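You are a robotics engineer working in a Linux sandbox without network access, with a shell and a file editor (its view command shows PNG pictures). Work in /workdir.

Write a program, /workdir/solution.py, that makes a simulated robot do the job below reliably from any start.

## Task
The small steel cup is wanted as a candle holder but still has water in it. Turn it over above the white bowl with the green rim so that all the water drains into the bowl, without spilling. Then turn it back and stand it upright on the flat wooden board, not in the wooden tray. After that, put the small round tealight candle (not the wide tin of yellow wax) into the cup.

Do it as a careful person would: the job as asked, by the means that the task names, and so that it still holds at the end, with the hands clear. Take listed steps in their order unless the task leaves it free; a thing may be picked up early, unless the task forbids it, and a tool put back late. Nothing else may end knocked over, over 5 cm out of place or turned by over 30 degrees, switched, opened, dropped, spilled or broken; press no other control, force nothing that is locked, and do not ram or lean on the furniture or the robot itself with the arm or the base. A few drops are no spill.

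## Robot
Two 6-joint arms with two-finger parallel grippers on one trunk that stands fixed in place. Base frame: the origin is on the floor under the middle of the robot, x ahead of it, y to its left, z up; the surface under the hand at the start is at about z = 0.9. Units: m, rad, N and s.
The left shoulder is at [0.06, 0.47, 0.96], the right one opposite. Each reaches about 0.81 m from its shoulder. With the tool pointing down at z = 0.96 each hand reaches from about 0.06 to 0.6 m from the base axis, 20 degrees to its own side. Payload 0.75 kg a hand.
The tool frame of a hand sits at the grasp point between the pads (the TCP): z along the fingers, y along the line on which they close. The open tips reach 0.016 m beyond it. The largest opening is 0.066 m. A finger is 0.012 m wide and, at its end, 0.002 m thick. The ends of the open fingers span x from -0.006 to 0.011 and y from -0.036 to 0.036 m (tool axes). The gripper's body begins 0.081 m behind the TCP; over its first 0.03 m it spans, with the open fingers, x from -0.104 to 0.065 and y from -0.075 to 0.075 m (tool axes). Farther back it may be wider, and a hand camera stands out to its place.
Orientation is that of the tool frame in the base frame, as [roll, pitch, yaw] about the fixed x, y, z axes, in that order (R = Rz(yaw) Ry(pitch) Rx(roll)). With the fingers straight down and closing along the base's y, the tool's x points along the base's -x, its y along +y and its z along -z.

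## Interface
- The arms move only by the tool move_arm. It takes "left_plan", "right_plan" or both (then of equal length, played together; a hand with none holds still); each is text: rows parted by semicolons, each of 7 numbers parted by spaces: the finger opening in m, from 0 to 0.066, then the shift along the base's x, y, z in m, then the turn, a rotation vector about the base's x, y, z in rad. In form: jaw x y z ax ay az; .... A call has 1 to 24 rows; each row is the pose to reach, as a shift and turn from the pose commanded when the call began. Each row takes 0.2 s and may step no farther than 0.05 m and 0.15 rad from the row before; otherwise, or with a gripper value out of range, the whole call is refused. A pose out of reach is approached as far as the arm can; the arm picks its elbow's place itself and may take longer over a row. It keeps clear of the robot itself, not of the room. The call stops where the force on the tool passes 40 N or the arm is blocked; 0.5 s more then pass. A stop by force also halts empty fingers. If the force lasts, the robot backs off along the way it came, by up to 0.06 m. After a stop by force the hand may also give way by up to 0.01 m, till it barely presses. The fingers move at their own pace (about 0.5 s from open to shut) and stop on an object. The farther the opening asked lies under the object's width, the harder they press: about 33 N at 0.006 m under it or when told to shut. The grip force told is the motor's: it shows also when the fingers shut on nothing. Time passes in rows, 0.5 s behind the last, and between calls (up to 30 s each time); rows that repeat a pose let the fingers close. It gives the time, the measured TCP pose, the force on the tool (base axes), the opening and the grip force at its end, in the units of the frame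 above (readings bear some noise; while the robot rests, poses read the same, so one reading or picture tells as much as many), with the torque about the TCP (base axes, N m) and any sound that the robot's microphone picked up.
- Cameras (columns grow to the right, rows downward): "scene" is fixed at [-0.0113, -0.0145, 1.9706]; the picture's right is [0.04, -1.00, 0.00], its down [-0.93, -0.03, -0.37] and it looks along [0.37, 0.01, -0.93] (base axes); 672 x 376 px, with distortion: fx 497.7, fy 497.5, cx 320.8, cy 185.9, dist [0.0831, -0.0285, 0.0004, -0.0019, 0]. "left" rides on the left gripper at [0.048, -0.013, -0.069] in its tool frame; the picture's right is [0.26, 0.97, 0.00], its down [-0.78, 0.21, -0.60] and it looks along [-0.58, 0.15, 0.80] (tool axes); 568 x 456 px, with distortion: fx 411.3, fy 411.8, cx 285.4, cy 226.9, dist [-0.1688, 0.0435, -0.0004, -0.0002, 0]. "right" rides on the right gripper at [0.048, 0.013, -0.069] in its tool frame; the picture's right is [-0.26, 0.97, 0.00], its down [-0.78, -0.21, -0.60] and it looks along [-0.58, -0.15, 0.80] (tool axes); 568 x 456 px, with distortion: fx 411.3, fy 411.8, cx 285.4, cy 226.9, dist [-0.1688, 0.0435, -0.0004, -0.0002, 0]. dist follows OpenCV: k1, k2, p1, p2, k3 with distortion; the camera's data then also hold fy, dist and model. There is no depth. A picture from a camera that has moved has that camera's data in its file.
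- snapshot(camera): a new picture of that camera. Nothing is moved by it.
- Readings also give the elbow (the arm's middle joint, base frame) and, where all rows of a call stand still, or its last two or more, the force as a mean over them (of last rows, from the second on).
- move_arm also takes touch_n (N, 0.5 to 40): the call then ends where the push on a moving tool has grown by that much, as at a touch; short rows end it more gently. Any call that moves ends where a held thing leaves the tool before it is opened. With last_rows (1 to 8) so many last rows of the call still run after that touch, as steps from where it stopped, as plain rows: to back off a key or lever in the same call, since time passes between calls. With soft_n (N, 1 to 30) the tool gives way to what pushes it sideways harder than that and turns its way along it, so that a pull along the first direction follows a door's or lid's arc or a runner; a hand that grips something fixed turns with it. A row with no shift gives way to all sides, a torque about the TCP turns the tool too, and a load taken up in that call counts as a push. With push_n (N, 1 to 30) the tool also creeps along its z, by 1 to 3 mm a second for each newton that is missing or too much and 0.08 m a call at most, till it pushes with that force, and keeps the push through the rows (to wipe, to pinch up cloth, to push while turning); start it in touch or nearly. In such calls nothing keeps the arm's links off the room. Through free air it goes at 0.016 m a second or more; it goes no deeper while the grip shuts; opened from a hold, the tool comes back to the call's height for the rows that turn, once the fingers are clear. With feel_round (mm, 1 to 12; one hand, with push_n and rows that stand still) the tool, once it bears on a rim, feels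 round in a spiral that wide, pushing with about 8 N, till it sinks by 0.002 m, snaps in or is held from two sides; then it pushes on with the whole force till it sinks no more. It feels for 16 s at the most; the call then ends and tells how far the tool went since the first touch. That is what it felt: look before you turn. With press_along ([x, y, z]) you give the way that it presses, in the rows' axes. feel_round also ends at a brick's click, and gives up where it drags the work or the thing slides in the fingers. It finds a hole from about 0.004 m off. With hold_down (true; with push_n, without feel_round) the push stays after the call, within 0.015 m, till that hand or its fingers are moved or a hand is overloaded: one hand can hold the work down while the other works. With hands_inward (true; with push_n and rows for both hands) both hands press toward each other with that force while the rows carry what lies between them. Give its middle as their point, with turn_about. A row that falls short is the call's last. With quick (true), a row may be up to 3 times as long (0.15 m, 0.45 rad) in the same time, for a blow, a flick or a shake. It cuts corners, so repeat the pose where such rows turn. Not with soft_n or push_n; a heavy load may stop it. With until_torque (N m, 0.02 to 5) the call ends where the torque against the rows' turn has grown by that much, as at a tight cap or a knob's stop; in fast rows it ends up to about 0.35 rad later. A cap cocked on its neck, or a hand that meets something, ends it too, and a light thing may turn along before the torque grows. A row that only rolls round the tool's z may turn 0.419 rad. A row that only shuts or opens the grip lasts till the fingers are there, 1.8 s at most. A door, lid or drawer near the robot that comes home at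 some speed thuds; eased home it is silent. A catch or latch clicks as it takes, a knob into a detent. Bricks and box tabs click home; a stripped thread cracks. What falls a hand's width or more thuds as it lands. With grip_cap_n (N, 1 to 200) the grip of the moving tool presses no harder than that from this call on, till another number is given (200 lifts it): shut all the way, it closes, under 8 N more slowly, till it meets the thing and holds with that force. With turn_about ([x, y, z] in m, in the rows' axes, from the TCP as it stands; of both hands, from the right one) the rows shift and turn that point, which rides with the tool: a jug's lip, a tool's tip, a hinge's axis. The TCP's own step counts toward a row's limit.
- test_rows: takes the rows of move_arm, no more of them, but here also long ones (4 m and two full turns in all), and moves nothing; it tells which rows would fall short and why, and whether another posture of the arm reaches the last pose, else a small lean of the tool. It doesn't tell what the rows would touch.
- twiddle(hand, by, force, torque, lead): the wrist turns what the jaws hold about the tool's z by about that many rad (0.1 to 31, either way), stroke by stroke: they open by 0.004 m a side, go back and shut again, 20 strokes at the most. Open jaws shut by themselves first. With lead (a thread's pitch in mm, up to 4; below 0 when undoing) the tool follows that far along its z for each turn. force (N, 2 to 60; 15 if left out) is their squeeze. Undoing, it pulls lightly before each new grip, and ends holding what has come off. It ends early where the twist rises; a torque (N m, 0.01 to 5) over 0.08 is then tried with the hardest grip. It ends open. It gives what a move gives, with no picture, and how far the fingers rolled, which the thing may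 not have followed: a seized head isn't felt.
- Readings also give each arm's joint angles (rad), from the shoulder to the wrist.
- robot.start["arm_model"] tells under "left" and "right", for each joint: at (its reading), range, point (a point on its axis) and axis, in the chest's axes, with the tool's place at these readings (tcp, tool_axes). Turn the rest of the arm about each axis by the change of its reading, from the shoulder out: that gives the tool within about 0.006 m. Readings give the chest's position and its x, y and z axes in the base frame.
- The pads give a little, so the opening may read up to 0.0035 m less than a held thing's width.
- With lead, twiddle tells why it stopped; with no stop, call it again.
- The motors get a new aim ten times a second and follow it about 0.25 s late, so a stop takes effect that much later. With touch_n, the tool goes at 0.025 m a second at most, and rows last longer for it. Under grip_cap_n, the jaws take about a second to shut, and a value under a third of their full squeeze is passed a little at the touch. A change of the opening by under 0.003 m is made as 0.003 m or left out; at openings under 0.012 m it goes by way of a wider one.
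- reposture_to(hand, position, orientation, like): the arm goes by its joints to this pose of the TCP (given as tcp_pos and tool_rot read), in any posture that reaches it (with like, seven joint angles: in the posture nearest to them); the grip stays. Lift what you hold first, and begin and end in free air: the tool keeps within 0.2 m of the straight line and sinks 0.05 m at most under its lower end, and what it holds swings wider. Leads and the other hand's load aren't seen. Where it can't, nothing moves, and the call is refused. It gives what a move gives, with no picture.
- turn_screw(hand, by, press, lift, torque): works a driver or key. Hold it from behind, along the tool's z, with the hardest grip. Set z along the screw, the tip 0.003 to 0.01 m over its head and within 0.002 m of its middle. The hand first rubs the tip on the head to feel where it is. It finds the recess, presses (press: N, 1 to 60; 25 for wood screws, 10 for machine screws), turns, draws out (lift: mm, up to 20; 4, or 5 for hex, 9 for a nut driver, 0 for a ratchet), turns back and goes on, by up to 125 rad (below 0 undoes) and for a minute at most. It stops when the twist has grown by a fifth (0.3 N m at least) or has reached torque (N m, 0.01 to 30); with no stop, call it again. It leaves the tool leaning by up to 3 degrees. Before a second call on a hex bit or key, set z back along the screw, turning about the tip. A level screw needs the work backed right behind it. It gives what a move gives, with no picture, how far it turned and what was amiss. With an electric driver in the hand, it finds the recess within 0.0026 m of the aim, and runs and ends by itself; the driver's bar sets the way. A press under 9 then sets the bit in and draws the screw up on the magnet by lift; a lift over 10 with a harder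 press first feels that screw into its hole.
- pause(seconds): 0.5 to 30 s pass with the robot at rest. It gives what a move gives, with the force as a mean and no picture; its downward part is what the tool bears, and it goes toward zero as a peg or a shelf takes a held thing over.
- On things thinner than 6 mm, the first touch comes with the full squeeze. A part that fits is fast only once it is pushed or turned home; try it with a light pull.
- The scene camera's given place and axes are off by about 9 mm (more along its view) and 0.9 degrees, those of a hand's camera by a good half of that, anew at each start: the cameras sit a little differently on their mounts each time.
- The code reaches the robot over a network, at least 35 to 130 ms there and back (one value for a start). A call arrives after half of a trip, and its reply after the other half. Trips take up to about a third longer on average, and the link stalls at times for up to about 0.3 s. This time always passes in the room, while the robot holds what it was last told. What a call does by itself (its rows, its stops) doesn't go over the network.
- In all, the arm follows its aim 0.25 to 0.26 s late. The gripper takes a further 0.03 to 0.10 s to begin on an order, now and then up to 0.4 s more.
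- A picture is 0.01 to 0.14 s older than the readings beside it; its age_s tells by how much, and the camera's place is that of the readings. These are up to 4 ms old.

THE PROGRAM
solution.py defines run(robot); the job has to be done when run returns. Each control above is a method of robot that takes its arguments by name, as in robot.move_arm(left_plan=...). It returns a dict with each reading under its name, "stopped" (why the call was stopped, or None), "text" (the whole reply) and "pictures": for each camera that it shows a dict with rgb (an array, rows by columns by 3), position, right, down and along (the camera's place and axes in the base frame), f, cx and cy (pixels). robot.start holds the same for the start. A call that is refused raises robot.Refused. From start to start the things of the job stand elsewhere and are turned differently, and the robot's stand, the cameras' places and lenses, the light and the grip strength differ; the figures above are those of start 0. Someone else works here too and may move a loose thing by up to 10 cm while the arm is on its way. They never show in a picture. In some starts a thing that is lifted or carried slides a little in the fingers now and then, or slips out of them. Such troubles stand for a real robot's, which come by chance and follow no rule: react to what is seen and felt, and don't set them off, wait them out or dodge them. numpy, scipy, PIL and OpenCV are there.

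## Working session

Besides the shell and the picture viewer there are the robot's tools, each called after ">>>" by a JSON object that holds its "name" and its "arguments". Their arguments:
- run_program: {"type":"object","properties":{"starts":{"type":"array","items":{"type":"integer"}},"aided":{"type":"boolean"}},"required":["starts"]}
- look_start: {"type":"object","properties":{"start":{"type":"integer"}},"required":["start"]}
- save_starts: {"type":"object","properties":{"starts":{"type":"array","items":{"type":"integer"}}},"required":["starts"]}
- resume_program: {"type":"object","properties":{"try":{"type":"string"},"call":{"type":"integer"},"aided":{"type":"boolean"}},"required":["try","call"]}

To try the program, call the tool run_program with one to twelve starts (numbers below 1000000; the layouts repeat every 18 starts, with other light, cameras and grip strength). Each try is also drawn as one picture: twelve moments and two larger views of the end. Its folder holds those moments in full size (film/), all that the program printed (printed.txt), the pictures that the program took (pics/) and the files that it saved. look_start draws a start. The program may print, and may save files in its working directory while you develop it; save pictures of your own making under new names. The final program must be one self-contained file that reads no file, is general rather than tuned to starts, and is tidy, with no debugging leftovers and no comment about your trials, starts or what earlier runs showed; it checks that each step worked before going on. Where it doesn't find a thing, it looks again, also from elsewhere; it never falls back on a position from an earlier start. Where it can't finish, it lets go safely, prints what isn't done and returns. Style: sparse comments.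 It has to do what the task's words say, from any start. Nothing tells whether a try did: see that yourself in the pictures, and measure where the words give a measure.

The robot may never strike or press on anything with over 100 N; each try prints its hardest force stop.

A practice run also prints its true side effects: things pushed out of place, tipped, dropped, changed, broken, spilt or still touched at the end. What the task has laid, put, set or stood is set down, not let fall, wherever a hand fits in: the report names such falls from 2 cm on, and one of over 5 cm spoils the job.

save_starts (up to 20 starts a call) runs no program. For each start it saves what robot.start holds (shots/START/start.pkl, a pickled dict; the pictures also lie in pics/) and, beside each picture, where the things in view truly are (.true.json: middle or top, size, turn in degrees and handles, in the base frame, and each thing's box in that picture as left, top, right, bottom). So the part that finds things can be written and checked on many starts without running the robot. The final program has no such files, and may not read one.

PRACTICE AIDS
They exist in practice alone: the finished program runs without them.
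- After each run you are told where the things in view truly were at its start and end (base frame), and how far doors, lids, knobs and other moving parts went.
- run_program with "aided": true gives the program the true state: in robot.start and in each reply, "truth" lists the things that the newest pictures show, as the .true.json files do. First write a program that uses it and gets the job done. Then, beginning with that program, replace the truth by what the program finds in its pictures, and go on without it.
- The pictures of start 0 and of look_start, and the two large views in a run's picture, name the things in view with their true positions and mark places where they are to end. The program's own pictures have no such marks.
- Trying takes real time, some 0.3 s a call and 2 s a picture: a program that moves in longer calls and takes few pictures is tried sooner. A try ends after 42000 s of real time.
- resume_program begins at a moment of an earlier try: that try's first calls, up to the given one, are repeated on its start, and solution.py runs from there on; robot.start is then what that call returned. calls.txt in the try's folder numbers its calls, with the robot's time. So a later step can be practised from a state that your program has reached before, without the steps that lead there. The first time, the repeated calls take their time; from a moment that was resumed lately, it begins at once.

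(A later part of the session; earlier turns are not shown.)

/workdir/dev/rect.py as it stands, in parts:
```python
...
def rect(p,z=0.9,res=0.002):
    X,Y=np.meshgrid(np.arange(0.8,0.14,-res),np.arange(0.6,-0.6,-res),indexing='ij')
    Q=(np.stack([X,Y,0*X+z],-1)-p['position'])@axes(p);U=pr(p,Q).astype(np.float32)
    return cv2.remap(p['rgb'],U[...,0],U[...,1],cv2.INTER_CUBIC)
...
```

View /tmp/m0.png

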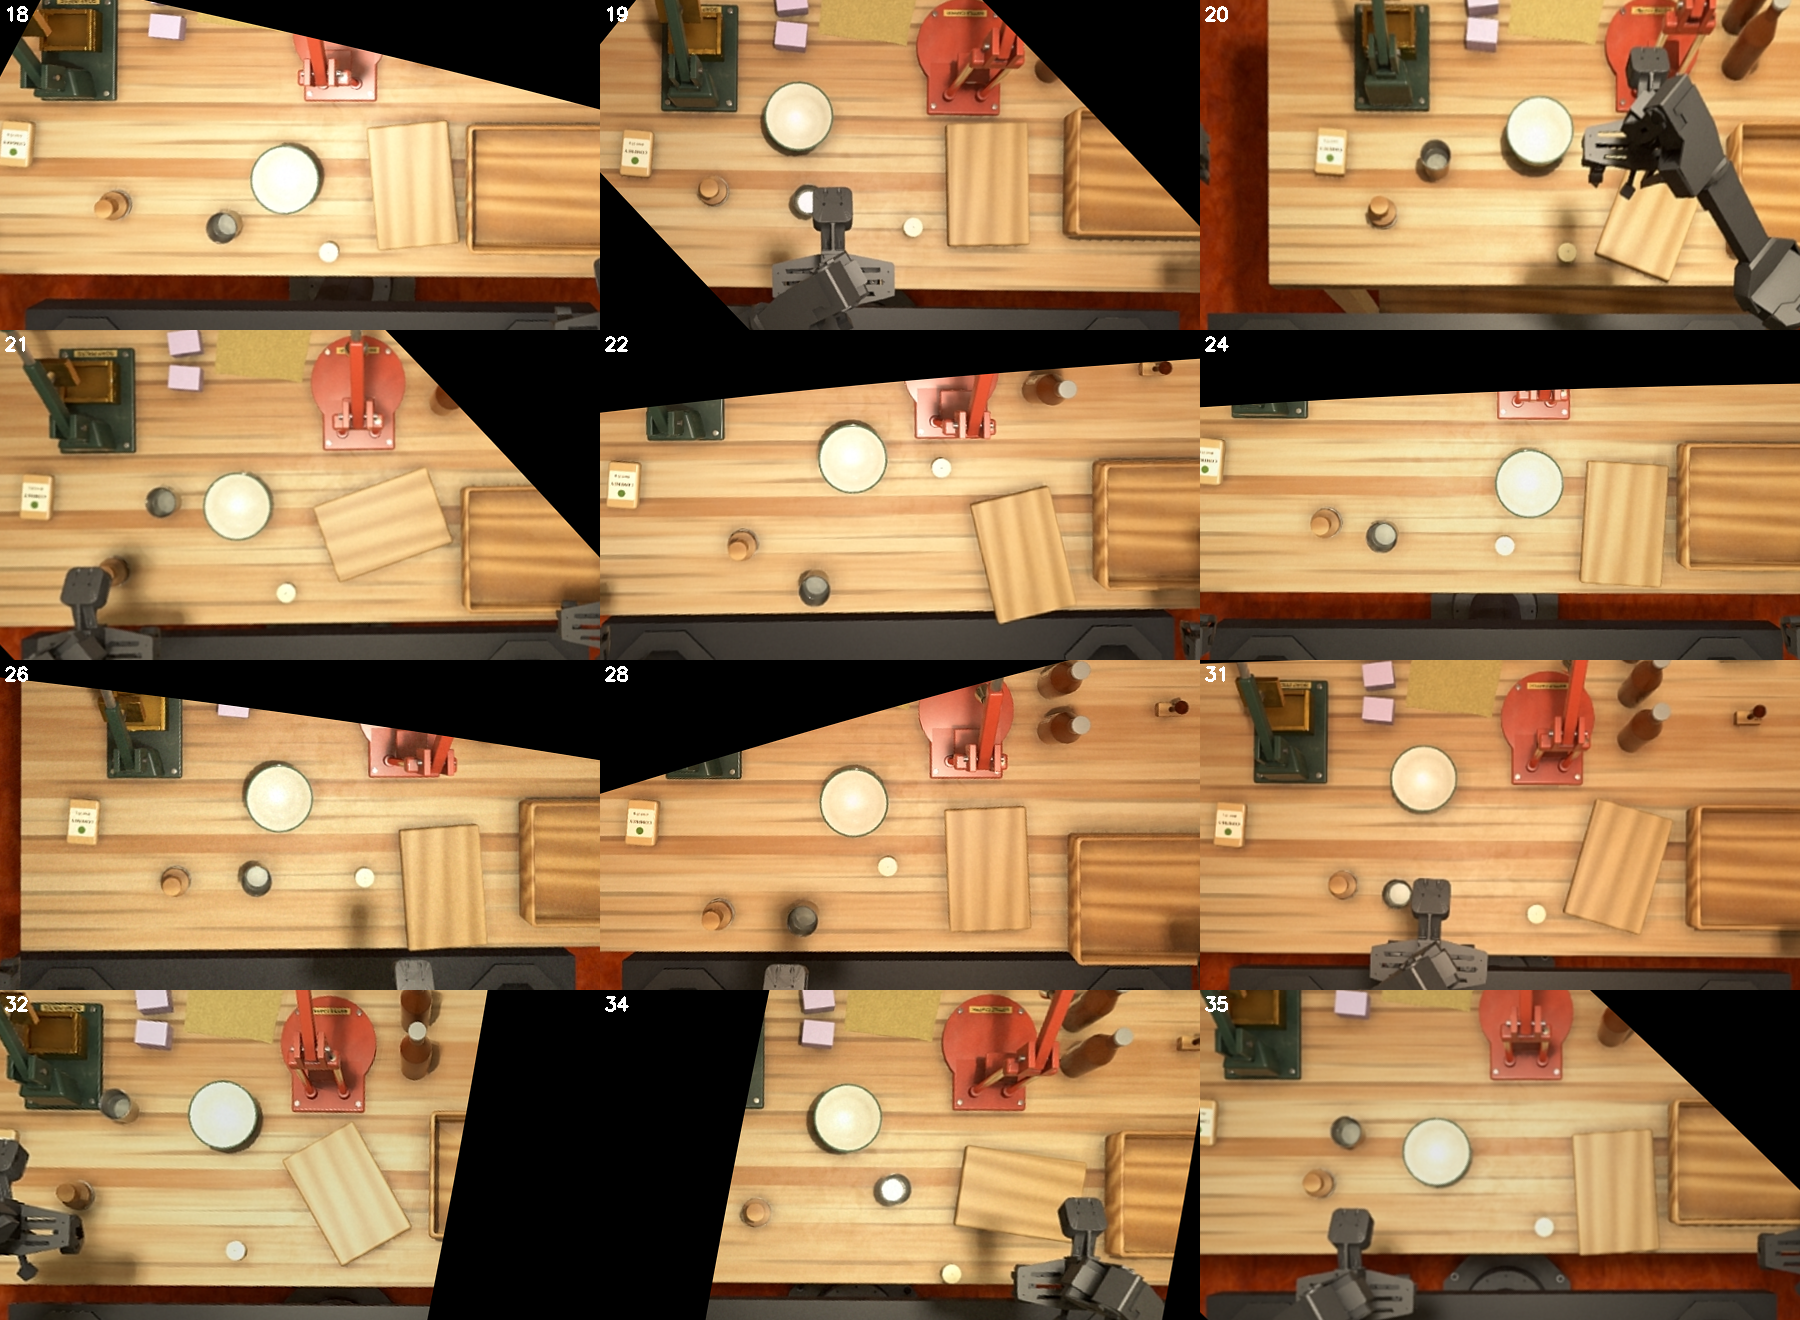

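```bash
mkdir -p /workdir/dev/parts; cd /workdir/dev; cat > parts/a_head.py <<'EOF'
"""Empty the steel cup into the bowl, stand it on the board and put the tealight into it."""
from collections import namedtuple

import cv2
import numpy as np
from scipy import ndimage
from scipy.optimize import least_squares
from scipy.spatial.transform import Rotation

UP = np.array([0.0, 0.0, 1.0])
TABLE = 0.9
BOARD_SIZE = np.array([0.24, 0.16])
BOARD_HEIGHT = 0.02

Round = namedtuple("Round", "name radius height")
CUP = Round("cup", 0.030, 0.050)
BOWL = Round("bowl", 0.061, 0.055)
TEALIGHT = Round("tealight", 0.0187, 0.015)

OPEN = 0.066
# Outline of a fingertip in the tool frame; y counts from the finger's inner face.
FINGER_EDGES = np.array([[[11.97, 8.06, 1.0], [9.01, 2.1, 15.3]],
                         [[8.5, -0.1, 16.0], [0.5, -0.1, 16.0]],
                         [[-1.26, -0.07, 14.6], [-6.12, 1.29, 1.0]]]) / 1000


class Trouble(Exception):
    """A step that could not be done."""


def turn(axis, angle):
    return Rotation.from_rotvec(np.asarray(axis, float) * angle).as_matrix()


def rotvec(matrix):
    return Rotation.from_matrix(matrix).as_rotvec()


def unit(vector):
    return vector / (np.linalg.norm(vector, axis=-1, keepdims=True) + 1e-12)


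def ring(count):
    angles = np.arange(count) * 2 * np.pi / count
    return np.stack([np.cos(angles), np.sin(angles), np.zeros(count)], -1)


def apart(a, b):
    return float(np.hypot(a[0] - b[0], a[1] - b[1]))


EOF
cat > parts/b_view.py <<'EOF'
# ---------------------------------------------------------------- pictures

CELL = 0.002
MAP_X = np.arange(0.10, 0.80, CELL)
MAP_Y = np.arange(-0.66, 0.66, CELL)


def sample(image, pixels):
    pixels = np.asarray(pixels, np.float32)
    flat = pixels.reshape(-1, pixels.shape[-2], 2)
    values = cv2.remap(image, flat, None, cv2.INTER_LINEAR, borderMode=cv2.BORDER_REPLICATE)
    return values.reshape(pixels.shape[:-1] + image.shape[2:])


def shifted(image, rows, cols):
    """The image as seen from (rows, cols) further on, zero outside."""
    matrix = np.float32([[1, 0, -cols], [0, 1, -rows]])
    return cv2.warpAffine(image, matrix, image.shape[1::-1])


def colour_features(rgb, blur):
    """Log brightness, redness and yellowness."""
    r, g, b = np.log(cv2.GaussianBlur(rgb.astype(np.float32), (0, 0), blur) + 20).transpose(2, 0, 1)
    return np.dstack([(r + g + b) / 3, 1.5 * (r - g), 1.5 * (g - b)])


def gradients(image):
    """Change per pixel along columns and along rows."""
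    return cv2.Sobel(image, cv2.CV_32F, 1, 0) / 8, cv2.Sobel(image, cv2.CV_32F, 0, 1) / 8


def edge_strength(across, along, half):
    """From 0 to 1: how clear an edge is, given the colour change across it and along it."""
    size = np.maximum(np.linalg.norm(across, axis=-1) - np.linalg.norm(along, axis=-1), 0)
    return size / (size + half)


class View:
    """A picture with the place of its camera and a mask of what the robot leaves in sight."""

    def __init__(self, picture):
        self.rgb = np.asarray(picture["rgb"])
        self.position = np.array(picture["position"], float)
        axes = np.array([picture["right"], picture["down"], picture["along"]], float).T
        self.axes = Rotation.from_matrix(axes).as_matrix()
        self.focal = np.array([picture["f"], picture.get("fy", picture["f"])], float)
        self.middle = np.array([picture["cx"], picture["cy"]], float)
        self.dist = np.array(picture.get("dist", np.zeros(5)), float)
        self.free = np.ones(self.rgb.shape[:2], np.uint8)

    def project(self, points):
        local = (points - self.position) @ self.axes
        depth = np.maximum(local[..., 2], 1e-3)
        x, y = local[..., 0] / depth, local[..., 1] / depth
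        k1, k2, p1, p2, k3 = self.dist
        r2 = np.minimum(x * x + y * y, 1.5)
        radial = 1 + r2 * (k1 + r2 * (k2 + r2 * k3))
        bent = np.stack([x * radial + 2 * p1 * x * y + p2 * (r2 + 2 * x * x),
                         y * radial + p1 * (r2 + 2 * y * y) + 2 * p2 * x * y], -1)
        return np.clip(bent * self.focal + self.middle, -9000, 9000)

    def ray(self, pixel):
        matrix = np.array([[self.focal[0], 0, self.middle[0]], [0, self.focal[1], self.middle[1]], [0, 0, 1]])
        x, y = cv2.undistortPoints(np.array([[pixel]], float), matrix, self.dist)[0, 0]
        return unit(self.axes @ [x, y, 1])

    def sees(self, pixels):
        pixels = np.asarray(pixels, np.float32)
        flat = pixels.reshape(-1, pixels.shape[-2], 2)
        return cv2.remap(self.free, flat, None, cv2.INTER_NEAREST).reshape(pixels.shape[:-1]) > 0

    def hide(self, points):
        hull = cv2.convexHull(self.project(points).round().astype(np.int32))
        cv2.fillConvexPoly(self.free, hull, 0)

    def plane(self, height):
        """The picture laid onto a level plane (rows along x, columns along y) and where it is valid."""
        x, y = np.meshgrid(MAP_X, MAP_Y, indexing="ij")
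        pixels = self.project(np.dstack([x, y, np.full_like(x, height)])).astype(np.float32)
        image = cv2.remap(self.rgb, pixels, None, cv2.INTER_CUBIC, borderMode=cv2.BORDER_REPLICATE)
        return image, self.sees(pixels)


def map_point(row, col, height):
    return np.array([MAP_X[0] + row * CELL, MAP_Y[0] + col * CELL, height])


def peaks(score, spacing, count):
    rows, cols = np.nonzero((score == ndimage.maximum_filter(score, spacing)) & (score > 0))
    order = np.argsort(-score[rows, cols])[:count]
    return list(zip(rows[order], cols[order]))


EOF
cat > parts/c_find.py <<'EOF'
def round_candidates(view, thing, base):
    height = base + thing.height
    image, valid = view.plane(height)
    features = colour_features(image, 0.7)
    # The cup is darker than what lies around it, the other two are whiter.
    tone = features[..., 0] * -1 if thing is CUP else features[..., 0] - features[..., 1:].sum(-1) * 0.5
    by_col, by_row = gradients(tone)
    inner = cv2.erode(valid.astype(np.uint8), np.ones((3, 3), np.uint8)).astype(np.float32)
    radius = thing.radius / CELL
    scales = (0.92, 1.0, 1.08) if thing is not BOWL else (0.95, 0.975, 1.0, 1.025, 1.05)
    total = np.zeros((len(scales),) + tone.shape, np.float32)
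    seen = np.zeros_like(total)
    directions = ring(32)[:, :2]
    for dr, dc in directions:
        drop = np.maximum(-(by_row * dr + by_col * dc) - np.abs(by_row * dc - by_col * dr), 0)
        edge = drop / (drop + 0.03) * inner
        for k, scale in enumerate(scales):
            total[k] += shifted(edge, dr * radius * scale, dc * radius * scale)
            seen[k] += shifted(inner, dr * radius * scale, dc * radius * scale)
    score = (total / np.maximum(seen, 20)).max(0)
    found = []
    for row, col in peaks(score, int(radius), 12):
        def colour(*shares):
            pixels = np.concatenate([[col, row] + directions * radius * share for share in shares])
            good = sample(inner, pixels) > 0.5
            return np.median(sample(features, pixels)[good], 0) if good.any() else np.full(3, np.nan)
        middle = colour(0.2, 0.4, 0.6)
        border = colour(0.8)
        around = colour(1.4, 1.7, 2.0) if thing is not BOWL else colour(1.3, 1.5)
        found.append((float(score[row, col]), map_point(row, col, height), middle, border, around))
    return found


def find_board(view, slack=1):
    """Middle of the board's top and its turn, or None."""
    image, valid = view.plane(TABLE + BOARD_HEIGHT)
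    features = colour_features(image, 0.7)
    by_col, by_row = gradients(features)
    inner = cv2.erode(valid.astype(np.uint8), np.ones((5, 5), np.uint8)).astype(np.float32)
    size = np.hypot(np.linalg.norm(by_col, axis=-1), np.linalg.norm(by_row, axis=-1))
    busy = np.clip(size / 0.04, 0, 1) ** 2 * inner
    half = (BOARD_SIZE / 2 / CELL).round().astype(int)
    side = int(np.hypot(*inner.shape)) // 2 * 2
    best = []
    for yaw in np.radians(np.arange(0, 90, 2.0)):
        c, s = np.cos(yaw), np.sin(yaw)
        first, second = by_row * c + by_col * s, by_col * c - by_row * s
        layers = np.dstack([edge_strength(first, second, 0.02) * inner,
                            edge_strength(second, first, 0.02) * inner, busy, inner]).astype(np.float32)
        to_map = np.array([[c, s, 0], [-s, c, 0]])
        to_map[:, 2] = np.array(inner.shape[::-1]) / 2 - to_map[:, :2] @ [side / 2, side / 2]
        turned = cv2.warpAffine(layers, to_map, (side, side), flags=cv2.INTER_LINEAR | cv2.WARP_INVERSE_MAP)
        across_rows, across_cols, clutter, known = cv2.split(turned)
        across_rows = cv2.dilate(across_rows, np.ones((2 * slack + 1, 1), np.uint8))
        across_cols = cv2.dilate(across_cols, np.ones((1, 2 * slack + 1), np.uint8))
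        for (rows, cols), extra in ((half, 0), (half[::-1], np.pi / 2)):
            wide, tall = (2 * cols - 5, 1), (1, 2 * rows - 5)
            ends = (cv2.blur(across_rows, wide) + 0.02) / (cv2.blur(known, wide) + 0.1)
            flanks = (cv2.blur(across_cols, tall) + 0.02) / (cv2.blur(known, tall) + 0.1)
            sides = np.stack([np.roll(ends, rows, 0), np.roll(ends, -rows, 0),
                              np.roll(flanks, cols, 1), np.roll(flanks, -cols, 1)])
            face = (2 * cols - 9 - 2 * slack, 2 * rows - 9 - 2 * slack)
            shown = cv2.blur(known, face)
            score = 0.6 * sides.mean(0) + 0.4 * sides.min(0) - cv2.blur(clutter, face) / (shown + 1e-3)
            score[shown < 0.55] = -1
            row, col = np.unravel_index(score.argmax(), score.shape)
            x, y = to_map @ [col, row, 1]
            best.append((float(score[row, col]), map_point(y, x, TABLE + BOARD_HEIGHT), yaw + extra))
    return sorted(best, key=lambda b: -b[0])


EOF
cat > build.sh <<'EOF'
#!/bin/sh
cd /workdir/dev; cat parts/*.py > sol.py
EOF
chmod +x build.sh; ./build.sh
cat > t_scene.py <<'EOF'
import sol as S,pickle,json,numpy as np,time,glob
np.set_printoptions(precision=2,suppress=True,linewidth=200)
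N={'steel cup':S.CUP,'soup bowl':S.BOWL,'tealight':S.TEALIGHT}
st={k:([],[]) for k in N}
for s in sorted(int(f.split('/')[-1]) for f in glob.glob('/workdir/shots/*')):
    d=pickle.load(open(f'/workdir/shots/{s}/start.pkl','rb'));T={t['name']:t for t in json.load(open(f'/workdir/shots/{s}/pics/000_scene.true.json'))['things']}
    v=S.View(d['pictures']['scene']);line=f'{s}:'
    for n,th in N.items():
        if n not in T: continue
        for sc,p,m,b,a in S.round_candidates(v,th,0.9):
            st[n][int(S.apart(p,T[n]['centre'])>0.035)].append(np.r_[s,sc,p[:2],m-a,b-a,a])
    t0=time.time();B=S.find_board(v);t0=time.time()-t0
    if 'dry cheese board' in T:
        t=T['dry cheese board'];oth=[b[0] for b in B if S.apart(b[1],B[0][1])>0.03]
        print(s,'board',round(B[0][0],2),round(max(oth),2),((B[0][1]-t['centre'])[:2]*1000).round(),round((np.degrees(B[0][2])-t['yaw']+90)%180-90),round(t0,1),end=' | ' if s%3!=2 else '\n')
pickle.dump(st,open('/tmp/st.pkl','wb'))
for n,(pos,neg) in st.items():
    pos=np.array(pos);neg=np.array(neg);pos=np.array([max(pos[pos[:,0]==s],key=lambda r:r[1]) for s in set(pos[:,0])])
    print('\n',n,len(pos));print(np.percentile(pos,[0,10,50,90,100],axis=0));print(neg[np.argsort(-neg[:,1])[:8]])
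EOF
python3 t_scene.py
```

```text
0 board 0.49 0.13 [-8.  3.] 0 2.5 | 1 board 0.44 0.23 [ 4. -4.] -2 2.2 | 2 board 0.41 0.32 [-30.  -3.] 1 2.0
3 board 0.52 0.19 [ -9. -18.] 1 2.3 | 4 board 0.46 0.39 [15. -8.] -1 2.3 | 5 board 0.51 0.2 [15. 20.] -1 2.1
6 board 0.54 0.17 [ -3. -16.] -1 2.1 | 7 board 0.53 0.1 [-11.  16.] -1 2.1 | 8 board 0.2 0.19 [-239.  326.] 86 2.1
9 board 0.35 0.05 [ 4. -4.] -1 2.3 | 10 board 0.45 0.11 [16.  1.] 0 2.4 | 11 board 0.44 0.23 [12.  7.] 3 2.1
12 board 0.47 0.11 [-25.   1.] 1 2.1 | 13 board 0.42 0.22 [-20.  24.] 0 2.4 | 14 board 0.42 0.19 [  2. -10.] -2 2.2
15 board 0.48 0.19 [ 1. -8.] 0 2.0 | 16 board 0.15 0.09 [44. 28.] -90 2.2 | 17 board 0.56 0.24 [-4. 13.] -2 2.1
18 board 0.5 0.22 [-21. -12.] 0 2.1 | 19 board 0.54 0.24 [ 2. -0.] -2 2.2 | 20 board 0.22 0.2 [214. 693.] 21 2.2
21 board 0.55 0.21 [-4. -0.] -1 2.2 | 22 board 0.48 0.24 [20. 20.] 1 2.2 | 23 board 0.51 0.22 [ 3. -6.] -1 2.2
24 board 0.44 0.21 [4. 4.] -1 2.0 | 25 board 0.49 0.17 [ 6. -3.] -1 2.1 | 26 board 0.41 0.17 [ 6. 19.] 0 2.1
27 board 0.52 0.18 [6. 1.] 1 2.3 | 28 board 0.55 0.17 [-2. -9.] 0 2.2 | 29 board 0.62 0.22 [14. 12.] 1 2.1
30 board 0.53 0.11 [-3. -1.] 1 1.9 | 31 board 0.5 0.36 [-14. -15.] 0 2.0 | 32 board 0.58 0.13 [-13.  12.] 0 2.0
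33 board 0.49 0.24 [-12.  -2.] 0 2.4 | 34 board 0.33 0.19 [-9. -0.] -2 2.2 | 35 board 0.51 0.25 [ 4. 19.] 0 2.1
36 board 0.38 0.22 [-10.   5.] 0 2.2 | 37 board 0.44 0.14 [-24.  -4.] -2 2.0 | 
 steel cup 38
[[ 0.    0.44  0.22  0.02 -0.61 -0.32 -0.5  -0.83 -0.19 -0.25  4.88  0.07  0.38]
 [ 3.7   0.55  0.3   0.11 -0.44 -0.26 -0.32 -0.72 -0.17 -0.22  5.09  0.22  0.47]
 [18.5   0.65  0.38  0.18 -0.13 -0.23 -0.28 -0.61 -0.13 -0.17  5.28  0.3   0.52]
 [33.3   0.72  0.48  0.28  0.27 -0.16 -0.24 -0.5  -0.07 -0.13  5.36  0.37  0.57]
 [37.    0.8   0.57  0.34  0.47  0.02 -0.24 -0.42  0.11 -0.1   5.45  0.42  0.6 ]]
[[ 8.    0.71  0.65 -0.4  -0.84  0.43  0.34 -0.79  0.37  0.25  5.11  0.43  0.62]
 [23.    0.7   0.68 -0.36 -0.73  0.37  0.27 -0.7   0.33  0.18  5.03  0.54  0.69]
 [20.    0.66  0.36  0.23 -0.19  0.14  0.12 -0.28  0.19  0.14  5.29  0.28  0.54]
 [32.    0.66  0.76 -0.23 -1.    0.61  0.51 -0.91  0.49  0.32  5.13  0.28  0.54]
 [ 8.    0.66  0.74 -0.4  -0.9   0.5   0.36 -0.92  0.42  0.28  5.15  0.38  0.6 ]
 [ 6.    0.65  0.72 -0.25 -0.76  0.36  0.27 -0.78  0.33  0.27  5.14  0.36  0.53]
 [ 2.    0.64  0.63 -0.52 -0.91  0.47  0.34 -0.87  0.43  0.31  5.23  0.37  0.58]
 [ 3.    0.64  0.76 -0.3  -0.98  0.56  0.44 -0.91  0.47  0.28  5.05  0.39  0.58]]

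 soup bowl 38
[[ 0.    0.87  0.43 -0.09  0.16 -0.38 -0.54  0.15 -0.38 -0.54  5.08  0.12  0.41]
 [ 3.7   0.87  0.45 -0.    0.2  -0.34 -0.46  0.17 -0.32 -0.41  5.16  0.19  0.44]
 [18.5   0.89  0.52  0.1   0.29 -0.27 -0.35  0.27 -0.25 -0.28  5.27  0.29  0.5 ]
 [33.3   0.91  0.55  0.2   0.37 -0.19 -0.28  0.34 -0.17 -0.23  5.39  0.37  0.56]
 [37.    0.91  0.59  0.2   0.4  -0.12 -0.24  0.38 -0.12 -0.21  5.46  0.46  0.6 ]]
[[ 5.    0.65  0.1  -0.43 -0.33  0.01 -0.01  0.01 -0.02 -0.    4.4   0.11  0.17]
 [ 4.    0.61  0.1   0.44 -0.09  0.02  0.01  0.15 -0.01 -0.01  4.07  0.15  0.18]
 [35.    0.57  0.17 -0.65  0.2  -0.01 -0.01  0.1  -0.01 -0.    4.13  0.12  0.2 ]
 [28.    0.54  0.19 -0.62  0.4  -0.43 -0.53  0.14 -0.29 -0.42  4.08  0.62  0.75]
 [22.    0.53  0.11 -0.43 -0.07  0.01 -0.01  0.21 -0.01 -0.01  4.03  0.12  0.16]
 [17.    0.52  0.49 -0.4  -0.02  0.05  0.06 -0.02  0.02  0.03  5.    0.49  0.67]
 [30.    0.52  0.77 -0.22  0.48 -0.43 -0.02  0.42 -0.41 -0.04  4.8   0.75  0.57]
 [21.    0.52  0.15  0.46  0.26 -0.03 -0.07  0.27 -0.04 -0.07  4.3   0.14  0.25]]

 tealight 37
[[ 0.    0.78  0.23 -0.15  0.12 -0.37 -0.49  0.11 -0.35 -0.45  4.95  0.01  0.41]
 [ 3.6   0.83  0.27 -0.12  0.21 -0.32 -0.4   0.2  -0.31 -0.37  5.2   0.21  0.44]
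 [19.    0.86  0.32 -0.02  0.27 -0.27 -0.33  0.25 -0.26 -0.29  5.29  0.28  0.5 ]
 [33.4   0.87  0.4   0.11  0.32 -0.22 -0.22  0.31 -0.21 -0.19  5.38  0.34  0.55]
 [37.    0.91  0.53  0.13  0.58 -0.01 -0.03  0.59 -0.01 -0.04  5.49  0.38  0.59]]
[[13.    0.9   0.66 -0.2   0.51 -0.42 -0.39  0.43 -0.37 -0.36  5.05  0.45  0.57]
 [32.    0.9   0.71 -0.23  0.76 -0.47 -0.45  0.74 -0.43 -0.44  4.52  0.52  0.67]
 [16.    0.89  0.41  0.02  0.89 -0.18 -0.36  0.88 -0.18 -0.36  4.72  0.17  0.36]
 [ 8.    0.89  0.36  0.07  0.69 -0.26 -0.44  0.69 -0.26 -0.44  4.93  0.26  0.44]
 [ 7.    0.89  0.74 -0.26  1.05 -0.6  -0.52  1.01 -0.57 -0.51  4.16  0.71  0.75]
 [31.    0.89  0.33  0.2   0.77 -0.17 -0.2   0.74 -0.18 -0.21  4.71  0.3   0.46]
 [26.    0.89  0.37  0.09  0.66 -0.21 -0.25  0.62 -0.21 -0.26  4.81  0.24  0.46]
 [ 0.    0.88  0.37  0.15  0.93 -0.24 -0.25  0.87 -0.24 -0.26  4.58  0.33  0.49]]
```

```bash
cd /workdir/dev; cat > parts/d_fit.py <<'EOF'
def finger_outline(opening):
    """Points along both fingertips' outlines in the tool frame, with the edges' directions."""
    steps = np.linspace(0, 1, 10)[None, :, None]
    points = (FINGER_EDGES[:, :1] * (1 - steps) + FINGER_EDGES[:, 1:] * steps).reshape(-1, 3) + [0, opening / 2, 0]
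    along = np.repeat(FINGER_EDGES[:, 1] - FINGER_EDGES[:, 0], 10, 0)
    mirror = np.array([1, -1, 1])
    return np.r_[points * mirror, points], np.r_[along * mirror, -along]


def fit_mount(view, opening):
    """How far the camera sits from its given place, from the fingertips; the view is in tool axes."""
    bright = cv2.GaussianBlur(view.rgb.max(2).astype(np.float32), (0, 0), 0.8)
    points, along = finger_outline(opening)
    tangent = view.project(points + 0.01 * along) - view.project(points)
    normal = unit(np.c_[tangent[:, 1], -tangent[:, 0]])
    steps = np.arange(-0.017, 0.0171, 0.001)
    offsets = np.stack(np.meshgrid(steps, steps, steps[::2] * 1.2), -1).reshape(-1, 3) @ view.axes.T
    pixels = view.project(points[None] - offsets[:, None])
    tone = np.log(bright + 25)
    contrast = np.clip(sample(tone, pixels + 4 * normal) - sample(tone, pixels - 4 * normal), 0, 0.8)
    offset = offsets[contrast.mean(1).argmax()]
    for reach in (6, 3):
        across = np.arange(-reach, reach + 0.01, 0.25)
        pixels = view.project(points - offset)
        profile = sample(bright, pixels[:, None] + across[None, :, None] * normal[:, None])
        weight = np.gradient(profile, axis=1).clip(0) ** 3 + 1e-9
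        edge = pixels + ((weight * across).sum(1) / weight.sum(1))[:, None] * normal
        fit = least_squares(lambda o: ((view.project(points - o) - edge) * normal).sum(1), offset,
                            loss="cauchy", f_scale=0.7, x_scale=0.001)
        offset = fit.x
    return offset, float(np.mean(np.abs(fit.fun) < 1.2))


Circle = namedtuple("Circle", "centre normal support shown")


def fit_circle(view, guess, radius, search, normal=UP, sizes=0.12, lean=0.14):
    """The circle of this radius near the guess, in space, from one hand picture."""
    features = colour_features(view.rgb, 1.3)
    by_col, by_row = gradients(features)
    inner = cv2.erode(view.free, np.ones((7, 7), np.uint8), borderValue=0).astype(np.float32)
    sight = unit(guess - view.position)
    distance = np.linalg.norm(guess - view.position)
    level = unit(np.cross(normal, sight) + 1e-6 * view.axes[:, 0])
    flat = np.c_[level, np.cross(normal, level), normal]
    count = 64

    def outline(centre, tilt):
        frame = Rotation.from_rotvec(flat[:, :2] @ tilt).as_matrix() @ flat
        pixels = view.project(centre + radius * ring(count) @ frame.T)
        tangent = unit(np.roll(pixels, -1, 0) - np.roll(pixels, 1, 0))
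        return pixels, np.c_[tangent[:, 1], -tangent[:, 0]], frame[:, 2]

    step = 3
    reach = int(search / distance * view.focal[0] / step) + 1
    border = reach + 150
    layers = []
    for angle in np.arange(12) * np.pi / 12:
        c, s = np.cos(angle), np.sin(angle)
        edge = edge_strength(by_col * c + by_row * s, by_row * c - by_col * s, 0.012).astype(np.float32) * inner
        edge = cv2.blur(cv2.dilate(edge + 0.2 * (1 - inner), np.ones((3, 3), np.uint8)), (3, 3))
        layers.append(np.pad(edge[::step, ::step], border, constant_values=0.2))
    slant = np.sqrt(max(1 - (sight @ normal) ** 2, 0))
    trials = []
    for scale in np.arange(1 - sizes, 1 + sizes + 1e-6, 0.03):
        for tilt in np.linspace(-lean, lean, 3 if slant < 0.7 else 7):
            centre = view.position + sight * distance * scale
            pixels, normals, _ = outline(centre, np.array([tilt, 0]))
            kinds = np.round(np.arctan2(normals[:, 1], normals[:, 0]) / (np.pi / 12)).astype(int) % 12
            cells = np.round(pixels / step).astype(int) + border - reach
            cells = np.clip(cells, 0, np.array(layers[0].shape[::-1]) - 2 * reach - 1)
            score = sum(layers[k][r:r + 2 * reach + 1, c:c + 2 * reach + 1] for k, (c, r) in zip(kinds, cells))
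            row, col = np.unravel_index(score.argmax(), score.shape)
            moved = view.ray(view.project(centre) + step * np.array([col - reach, row - reach]))
            trials.append((score[row, col], view.position + moved * distance * scale, np.array([tilt, 0])))
    trials.sort(key=lambda trial: -trial[0])

    results = []
    for _, centre, tilt in trials[:4]:
        state = np.r_[centre, tilt]
        for span in (9, 6, 4, 3):
            across = np.arange(-span, span + 0.01, 0.5)
            pixels, normals, _ = outline(state[:3], state[3:])
            probes = pixels[:, None] + across[None, :, None] * normals[:, None]
            gc, gr = sample(by_col, probes), sample(by_row, probes)
            nc, nr = normals[:, 0, None, None], normals[:, 1, None, None]
            size = np.maximum(np.linalg.norm(gc * nc + gr * nr, axis=-1) - np.linalg.norm(gr * nc - gc * nr, axis=-1), 0)
            size *= sample(inner, probes) * np.exp(-0.5 * (across / span) ** 2)
            weight = size ** 4 + 1e-20
            edge = pixels + ((weight * across).sum(1) / weight.sum(1))[:, None] * normals
            trust = size.max(1) / (size.max(1) + 0.008)

            def misfit(s):
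                off = ((outline(s[:3], s[3:])[0] - edge) * normals).sum(1)
                return np.r_[off * trust, s[3:] / (0.25 * lean)]
            state = least_squares(misfit, state, loss="soft_l1", x_scale=[0.001] * 3 + [0.02] * 2, max_nfev=8).x
        pixels, normals, axis = outline(state[:3], state[3:])
        shown = sample(inner, pixels) > 0.5
        near = np.abs(((pixels - edge) * normals).sum(1)) < 2
        support = float(np.sum(trust * near * shown) / max(shown.sum(), count / 4))
        results.append(Circle(state[:3], axis, support, float(shown.mean())))
    return max(results, key=lambda circle: circle.support * min(circle.shown + 0.3, 1))


EOF
./build.sh
cat > t_fit.py <<'EOF'
import sol as S,pickle,json,numpy as np,time,glob,cv2
from scipy.spatial.transform import Rotation as Rot
np.set_printoptions(precision=1,suppress=True,linewidth=200)
def hand(e,off=None):
    s=e['side'];R=Rot.from_euler('xyz',e['read'][s+'_tool_rot']).as_matrix();t=np.array(e['read'][s+'_tcp_pos'])
    v=S.View(e['pic'])
    if off is None:
        v.position=R.T@(v.position-t);v.axes=R.T@v.axes;return v
    v.position=v.position+R@off;return v,R,t
if __name__=='__main__':
  ims=[]
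  for f in sorted(glob.glob('/workdir/runs/003_*/log.pkl')):
    L=pickle.load(open(f,'rb'));off={e['side']:S.fit_mount(hand(e),0.066)[0] for e in L if e['tag']=='home'}
    T={t['name']:np.array(t['centre']) for e in L for t in e['truth'] if 'centre' in t}
    print(f.split('/')[3]);row=[]
    for e in L:
        if e['tag'][:3] in('cup','tea') and e['tag'] not in('tea_low2','tea_high38'):
            v,R,t=hand(e,off[e['side']]);cup=e['tag'][:3]=='cup'
            g=T['steel cup']+[0,0,0.025] if cup else T['tealight']+[0,0,0.005];r=0.0297 if cup else 0.0187
            t0=time.time();c=S.fit_circle(v,g,r,0.025)
            az=np.arctan2(*(g-[0.06,0.47 if e['side']=='left' else -0.47,0])[1::-1]);A=S.turn(S.UP,az)
            print('  ',e['tag'].ljust(11),e['side'][0],(c.centre-g)@A*1000,np.degrees(c.normal@A)[:2],round(c.support,2),round(c.shown,2),end='\n' if e['tag'] in('cup90_low','cup55_c','tea_low') else '|')
            im=v.rgb[:,:,::-1].copy();F=Rot.align_vectors([c.normal],[S.UP])[0].as_matrix()
            U=v.project(c.centre+r*S.ring(40)@F.T)
            for u in U: cv2.circle(im,(int(round(u[0])),int(round(u[1]))),1,(0,255,0),-1)
            m=U.mean(0);h=max(np.ptp(U[:,0])/2+12,30);row.append(cv2.resize(cv2.getRectSubPix(im,(int(2*h),int(2*h)),tuple(map(float,m))),(200,200),interpolation=cv2.INTER_AREA))
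    ims.append(np.hstack(row))
  cv2.imwrite('/tmp/m0.png',np.vstack(ims[:6]));print(time.time()-t0)
EOF
python3 t_fit.py
```

```text
003_start1
   cup90_high  l [-5.2  0.3 -3. ] [7.1 1. ] 0.91 1.0|   cup90_low   l [-1.9  3.5 -2.5] [5.3 1.7] 0.92 0.97
   cup55_a     l [ -0.2   4.7 -10.4] [1.1 2.3] 0.93 1.0|   cup55_b     l [ 0.3  6.1 -9.3] [2.2 2.5] 0.93 1.0|   cup55_c     l [-3.2  4.5 -5.4] [ 2.2 -0.2] 0.93 1.0
   tea_high    r [ 5.4 10.3 10.8] [-1.1  7.6] 0.84 1.0|   tea_mid     r [0.5 8.9 8.1] [-16.6  13. ] 0.84 1.0|   tea_low     r [2.  7.4 7. ] [-3.6 -0.6] 0.77 1.0
003_start10
   cup90_high  l [ 5.6 -3.4 -5.7] [2.2 0.7] 0.95 1.0|   cup90_low   l [ 2.7 -3.5 -0.1] [6.7 1.9] 0.9 1.0
   cup55_a     l [ 4.8 -2.7 -0.3] [0.8 1.2] 0.92 1.0|   cup55_b     l [ 5.8 -1.8 -0.5] [0.7 1.8] 0.93 1.0|   cup55_c     l [ 5.  -1.2  0.5] [0.8 1.7] 0.93 1.0
   tea_high    l [-1.8 -3.3 10.1] [-13.4  -2.5] 0.86 1.0|   tea_mid     l [-3.6 -4.3  7.8] [-17.2 -17.3] 0.91 1.0|   tea_low     l [-4.4 -5.   7. ] [-19.1 -20.6] 0.84 1.0
003_start13
   cup90_high  l [ 2.6 -3.1 -6.1] [ 3.3 -0.1] 0.93 1.0|   cup90_low   l [ 3.1 -2.4 -3.7] [10.2  4. ] 0.85 0.95
   cup55_a     l [ 3.9  0.1 -5.5] [-1.1  4.6] 0.93 1.0|   cup55_b     l [ 5.8  1.3 -4.7] [1.1 2.9] 0.93 1.0|   cup55_c     l [ 3.9  1.8 -2.5] [1.6 3.3] 0.94 1.0
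   tea_high    r [-4.4  6.3  5.5] [2.1 3.8] 0.84 1.0|   tea_mid     r [-3.6  2.7  4.1] [ 3.9 -0.4] 0.86 1.0|   tea_low     r [-3.5  0.4  4.1] [1.7 0.2] 0.77 1.0
003_start14
   cup90_high  l [ 4.  -0.4 -4.9] [ 2.8 -0.1] 0.92 1.0|   cup90_low   l [-0.2 -0.  -1.9] [-3.8  5.9] 0.94 1.0
   cup55_a     l [ 3.   0.6 -1.5] [-1.5  2.5] 0.93 1.0|   cup55_b     l [ 3.   1.1 -0.4] [-0.5  2.6] 0.93 1.0|   cup55_c     l [-1.  -0.1  0.5] [-0.4  0.6] 0.92 1.0
   tea_high    l [-2.  -4.1 13. ] [ -5.4 -18.2] 0.9 1.0|   tea_mid     l [-1.7 -3.4  6.7] [-13.5  -5.4] 0.85 1.0|   tea_low     l [-0.5 -2.4  6.2] [-1.   2.6] 0.8 1.0
003_start15
   cup90_high  l [  4.5 -10.1  -4.6] [ 1.4 -2.4] 0.92 1.0|   cup90_low   l [ 2.3 -5.1  0.8] [5.2 0.9] 0.91 1.0
   cup55_a     l [ 5.7 -1.5 -1. ] [-1.4  3.4] 0.93 1.0|   cup55_b     l [ 3.4 -0.3  1.6] [0.5 3.2] 0.9 1.0|   cup55_c     l [5.8 0.3 1.5] [-0.5  0.8] 0.94 1.0
   tea_high    l [ 1.1 -7.7 10.5] [-0.8  1.8] 0.95 1.0|   tea_mid     l [ 2.  -7.4  8.8] [-1.3  1.6] 0.95 1.0|   tea_low     l [ 1.3 -4.3  9. ] [-1.7  1.7] 0.83 1.0
003_start3
   cup90_high  l [ 2.4 14.8 -5.3] [ 3.8 -2.1] 0.93 1.0|   cup90_low   l [-0.   7.  -3.5] [-3.3 -6.4] 0.94 1.0
   cup55_a     l [ 4.4  1.3 -5.3] [ 0.8 -3.9] 0.94 1.0|   cup55_b     l [ 4.2 -2.6 -5.9] [ 1.2 -4.1] 0.94 1.0|   cup55_c     l [ 3.3 -7.  -5.2] [ 1.4 -4.3] 0.91 1.0
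   tea_high    r [2.2 6.4 9.2] [ 1.1 -1. ] 0.91 1.0|   tea_mid     r [-3.5  5.7  8. ] [-10.4  12.6] 0.93 1.0|   tea_low     r [-5.   5.8  7.9] [-17.   16.3] 0.81 1.0
003_start7
   cup90_high  l [ 4.4 -1.1 -7.9] [ 2.9 -0.6] 0.94 1.0|   cup90_low   l [ 2.9 -1.5 -1.5] [7.1 2.3] 0.9 1.0
   cup55_a     l [ 8.8 -0.6 -6. ] [-2.8  2.2] 0.92 1.0|   cup55_b     l [ 9.2 -1.9 -3.6] [-0.3  0.8] 0.91 1.0|   cup55_c     l [ 7.6 -1.9 -1.9] [0.2 0.9] 0.9 1.0
   tea_high    l [-3.4 -2.9 10.2] [-13.8  11.8] 0.88 1.0|   tea_mid     l [-3.1 -3.3  7.3] [-17.7   8.8] 0.88 1.0|   tea_low     l [ 0.6 -2.4  3.7] [1.  2.3] 0.8 1.0
003_start9
   cup90_high  l [ 8.6 -1.8 -9. ] [ 0.7 -0.7] 0.94 1.0|   cup90_low   l [ 4.2 -2.5 -1.3] [5.8 2.1] 0.93 1.0
   cup55_a     l [ 2.5 -2.8  0.1] [-0.7 -0.5] 0.91 1.0|   cup55_b     l [ 5.2 -1.9 -0.2] [ 0.5 -0.4] 0.94 1.0|   cup55_c     l [ 3.3 -1.3  0.8] [ 0.9 -0.2] 0.93 1.0
   tea_high    l [ 1.5 -3.1  6.6] [-10.2  -2.5] 0.85 1.0|   tea_mid     l [-0.1 -3.7  4.5] [-13.6  -5.5] 0.9 1.0|   tea_low     l [ 1.5 -2.7  3.6] [0.3 1.6] 0.77 1.0
0.3184800148010254
```

View /tmp/m0.png

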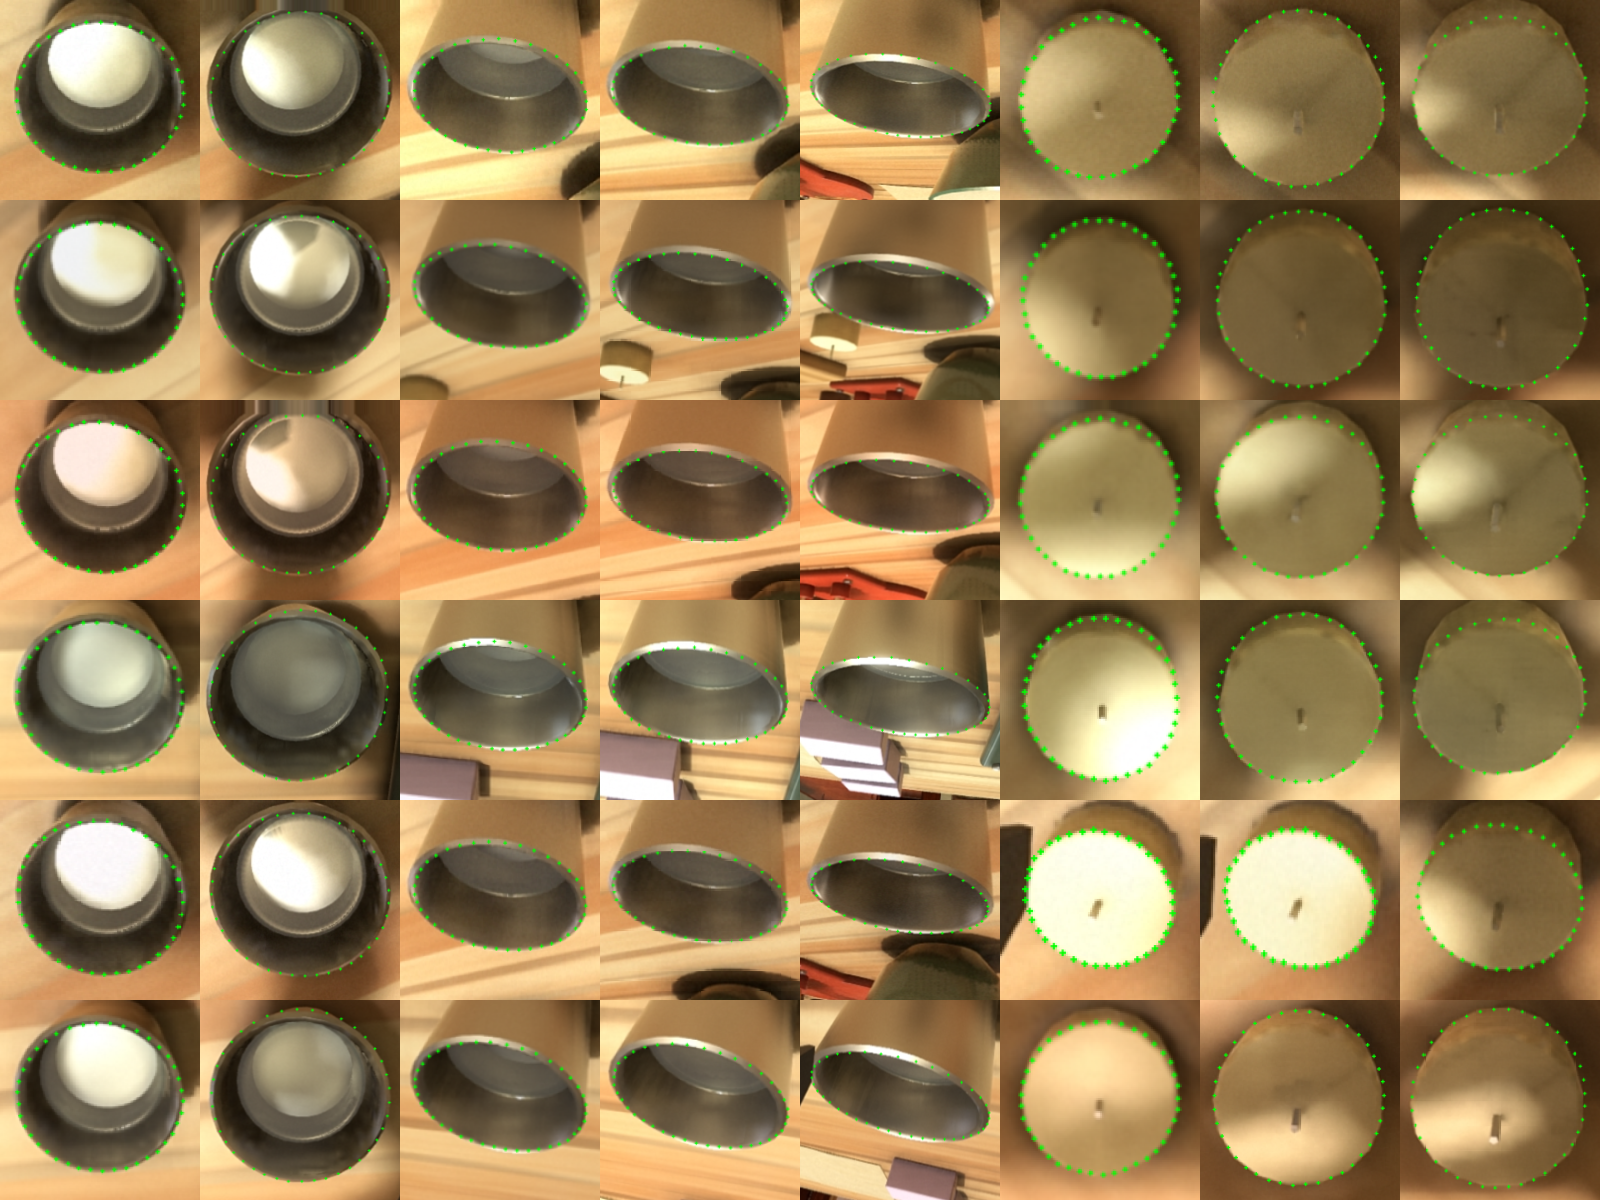

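```bash
cd /workdir/dev; cat > parts/e_kin.py <<'EOF'
# ---------------------------------------------------------------- the arm's geometry

def tool_axes(heading, pitch, roll=0.0):
    """The tool pointing along a heading, pitched down from level and rolled about its own z."""
    return turn(UP, heading) @ turn([0, 1, 0], np.pi / 2 + pitch) @ turn(UP, roll)


def wrapped(angle):
    return (angle + np.pi) % (2 * np.pi) - np.pi


class Linkage:
    """Elbow-up kinematics. Joints: heading, upper arm's rise, elbow's bend, forearm roll, wrist bend, hand roll."""

    def __init__(self, model, chest):
        points = np.array(model["point"])
        self.shoulder = points[1] + np.round(chest, 2)
        self.upper = np.linalg.norm(points[3] - points[1])
        self.fore = np.linalg.norm(points[5] - points[3])
        self.hand = np.linalg.norm(np.array(model["tcp"]) - points[5])

    def heading(self, point):
        return np.arctan2(point[1] - self.shoulder[1], point[0] - self.shoulder[0])

    def joints(self, position, axes):
        wrist = position - self.hand * axes[:, 2] - self.shoulder
        span = np.clip(np.linalg.norm(wrist), 0.05, self.upper + self.fore - 1e-6)
        heading = np.arctan2(wrist[1], wrist[0])
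        bend = np.arccos((span ** 2 - self.upper ** 2 - self.fore ** 2) / (2 * self.upper * self.fore))
        rise = np.arctan2(wrist[2], np.hypot(*wrist[:2]))
        rise += np.arctan2(self.fore * np.sin(bend), self.upper + self.fore * np.cos(bend))
        m = tool_axes(heading, bend - rise).T @ axes
        return np.array([heading, rise, bend, np.arctan2(m[1, 2], m[0, 2]),
                         np.arccos(np.clip(m[2, 2], -1, 1)), np.arctan2(m[2, 1], -m[2, 0])])

    def links(self, joints):
        """Elbow, wrist, TCP and the tool's axes."""
        heading, rise, bend, twist, flex, roll = joints
        forearm = tool_axes(heading, bend - rise)
        elbow = self.shoulder + self.upper * tool_axes(heading, -rise)[:, 2]
        wrist = elbow + self.fore * forearm[:, 2]
        axes = forearm @ turn(UP, twist) @ turn([0, 1, 0], flex) @ turn(UP, roll)
        return elbow, wrist, wrist + self.hand * axes[:, 2], axes


EOF
./build.sh; cp sol.py ../solution.py; cat >> ../solution.py <<'EOF'
import pickle
def run(robot):
    LOG=[];rng=np.random.default_rng(int(abs(robot.start['pictures']['scene']['position'][0])*1e4))
    for side in('left','right'):
        K=Linkage(robot.start['arm_model'][side],robot.start['chest position'])
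        o=robot.start;p=np.array(o[side+'_tcp_pos']);R=Rotation.from_euler('xyz',o[side+'_tool_rot']).as_matrix()
        sg=-1 if side=='left' else 1
        for d,z,pitch in([(0.4,1.06,55),(0.68,1.06,55),(0.5,1.04,90)] if side=='left' else [(0.45,1.05,90),(0.53,1.01,90)]):
            h=sg*np.radians(58);P=K.shoulder+d*np.array([np.cos(h),np.sin(h),0]);P[2]=z;A=tool_axes(h,np.radians(pitch))
            for k in range(11):
                amp=[0,1,1,0.3,0.3,0.3,0.1,0.1,1,0.2,0.2][k]
                if k==0:p2,R2=P,A
                elif amp==1:p2=P+rng.uniform(-0.015,0.015,3);R2=Rotation.from_rotvec(rng.uniform(-.05,.05,3)).as_matrix()@A
                else:p2=p+amp*rng.uniform(-0.015,0.015,3);R2=Rotation.from_rotvec(amp*rng.uniform(-.05,.05,3)).as_matrix()@R
                q0,q1=K.joints(p,R),K.joints(p2,R2);n=int(max(np.linalg.norm(p2-p)/0.03,np.abs(q1-q0).max()/0.09))+1
                rows=[]
                for i in range(n):
                    _,_,pp,RR=K.links(q0+(q1-q0)*(i+1)/n);rows.append(np.r_[0.066,pp-p,rotvec(RR@R.T)])
                o=robot.move_arm(**{side+'_plan':'; '.join(' '.join('%.5f'%v for v in r) for r in rows)})
                p,R=p2,R2
                m=K.joints(np.array(o[side+'_tcp_pos']),Rotation.from_euler('xyz',o[side+'_tool_rot']).as_matrix())
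                m2=None
                if k in(1,4):
                    o2=robot.pause(seconds=1);m2=K.joints(np.array(o2[side+'_tcp_pos']),Rotation.from_euler('xyz',o2[side+'_tool_rot']).as_matrix())
                LOG.append((side,d,k,q1,m,m2,o[side+'_joint angles'],o[side+'_wrist_force'],o['text']))
        q0=K.joints(p,R);q1=K.joints(K.shoulder+[0.24,0,0.2],tool_axes(0,np.pi/2));rows=[]
        for i in range(22):
            _,_,pp,RR=K.links(q0+(q1-q0)*(i+1)/22);rows.append(np.r_[0.066,pp-p,rotvec(RR@R.T)])
        robot.move_arm(**{side+'_plan':'; '.join(' '.join('%.5f'%v for v in r) for r in rows)})
    pickle.dump(LOG,open('log.pkl','wb'))
EOF
```

```text
(no output)
```

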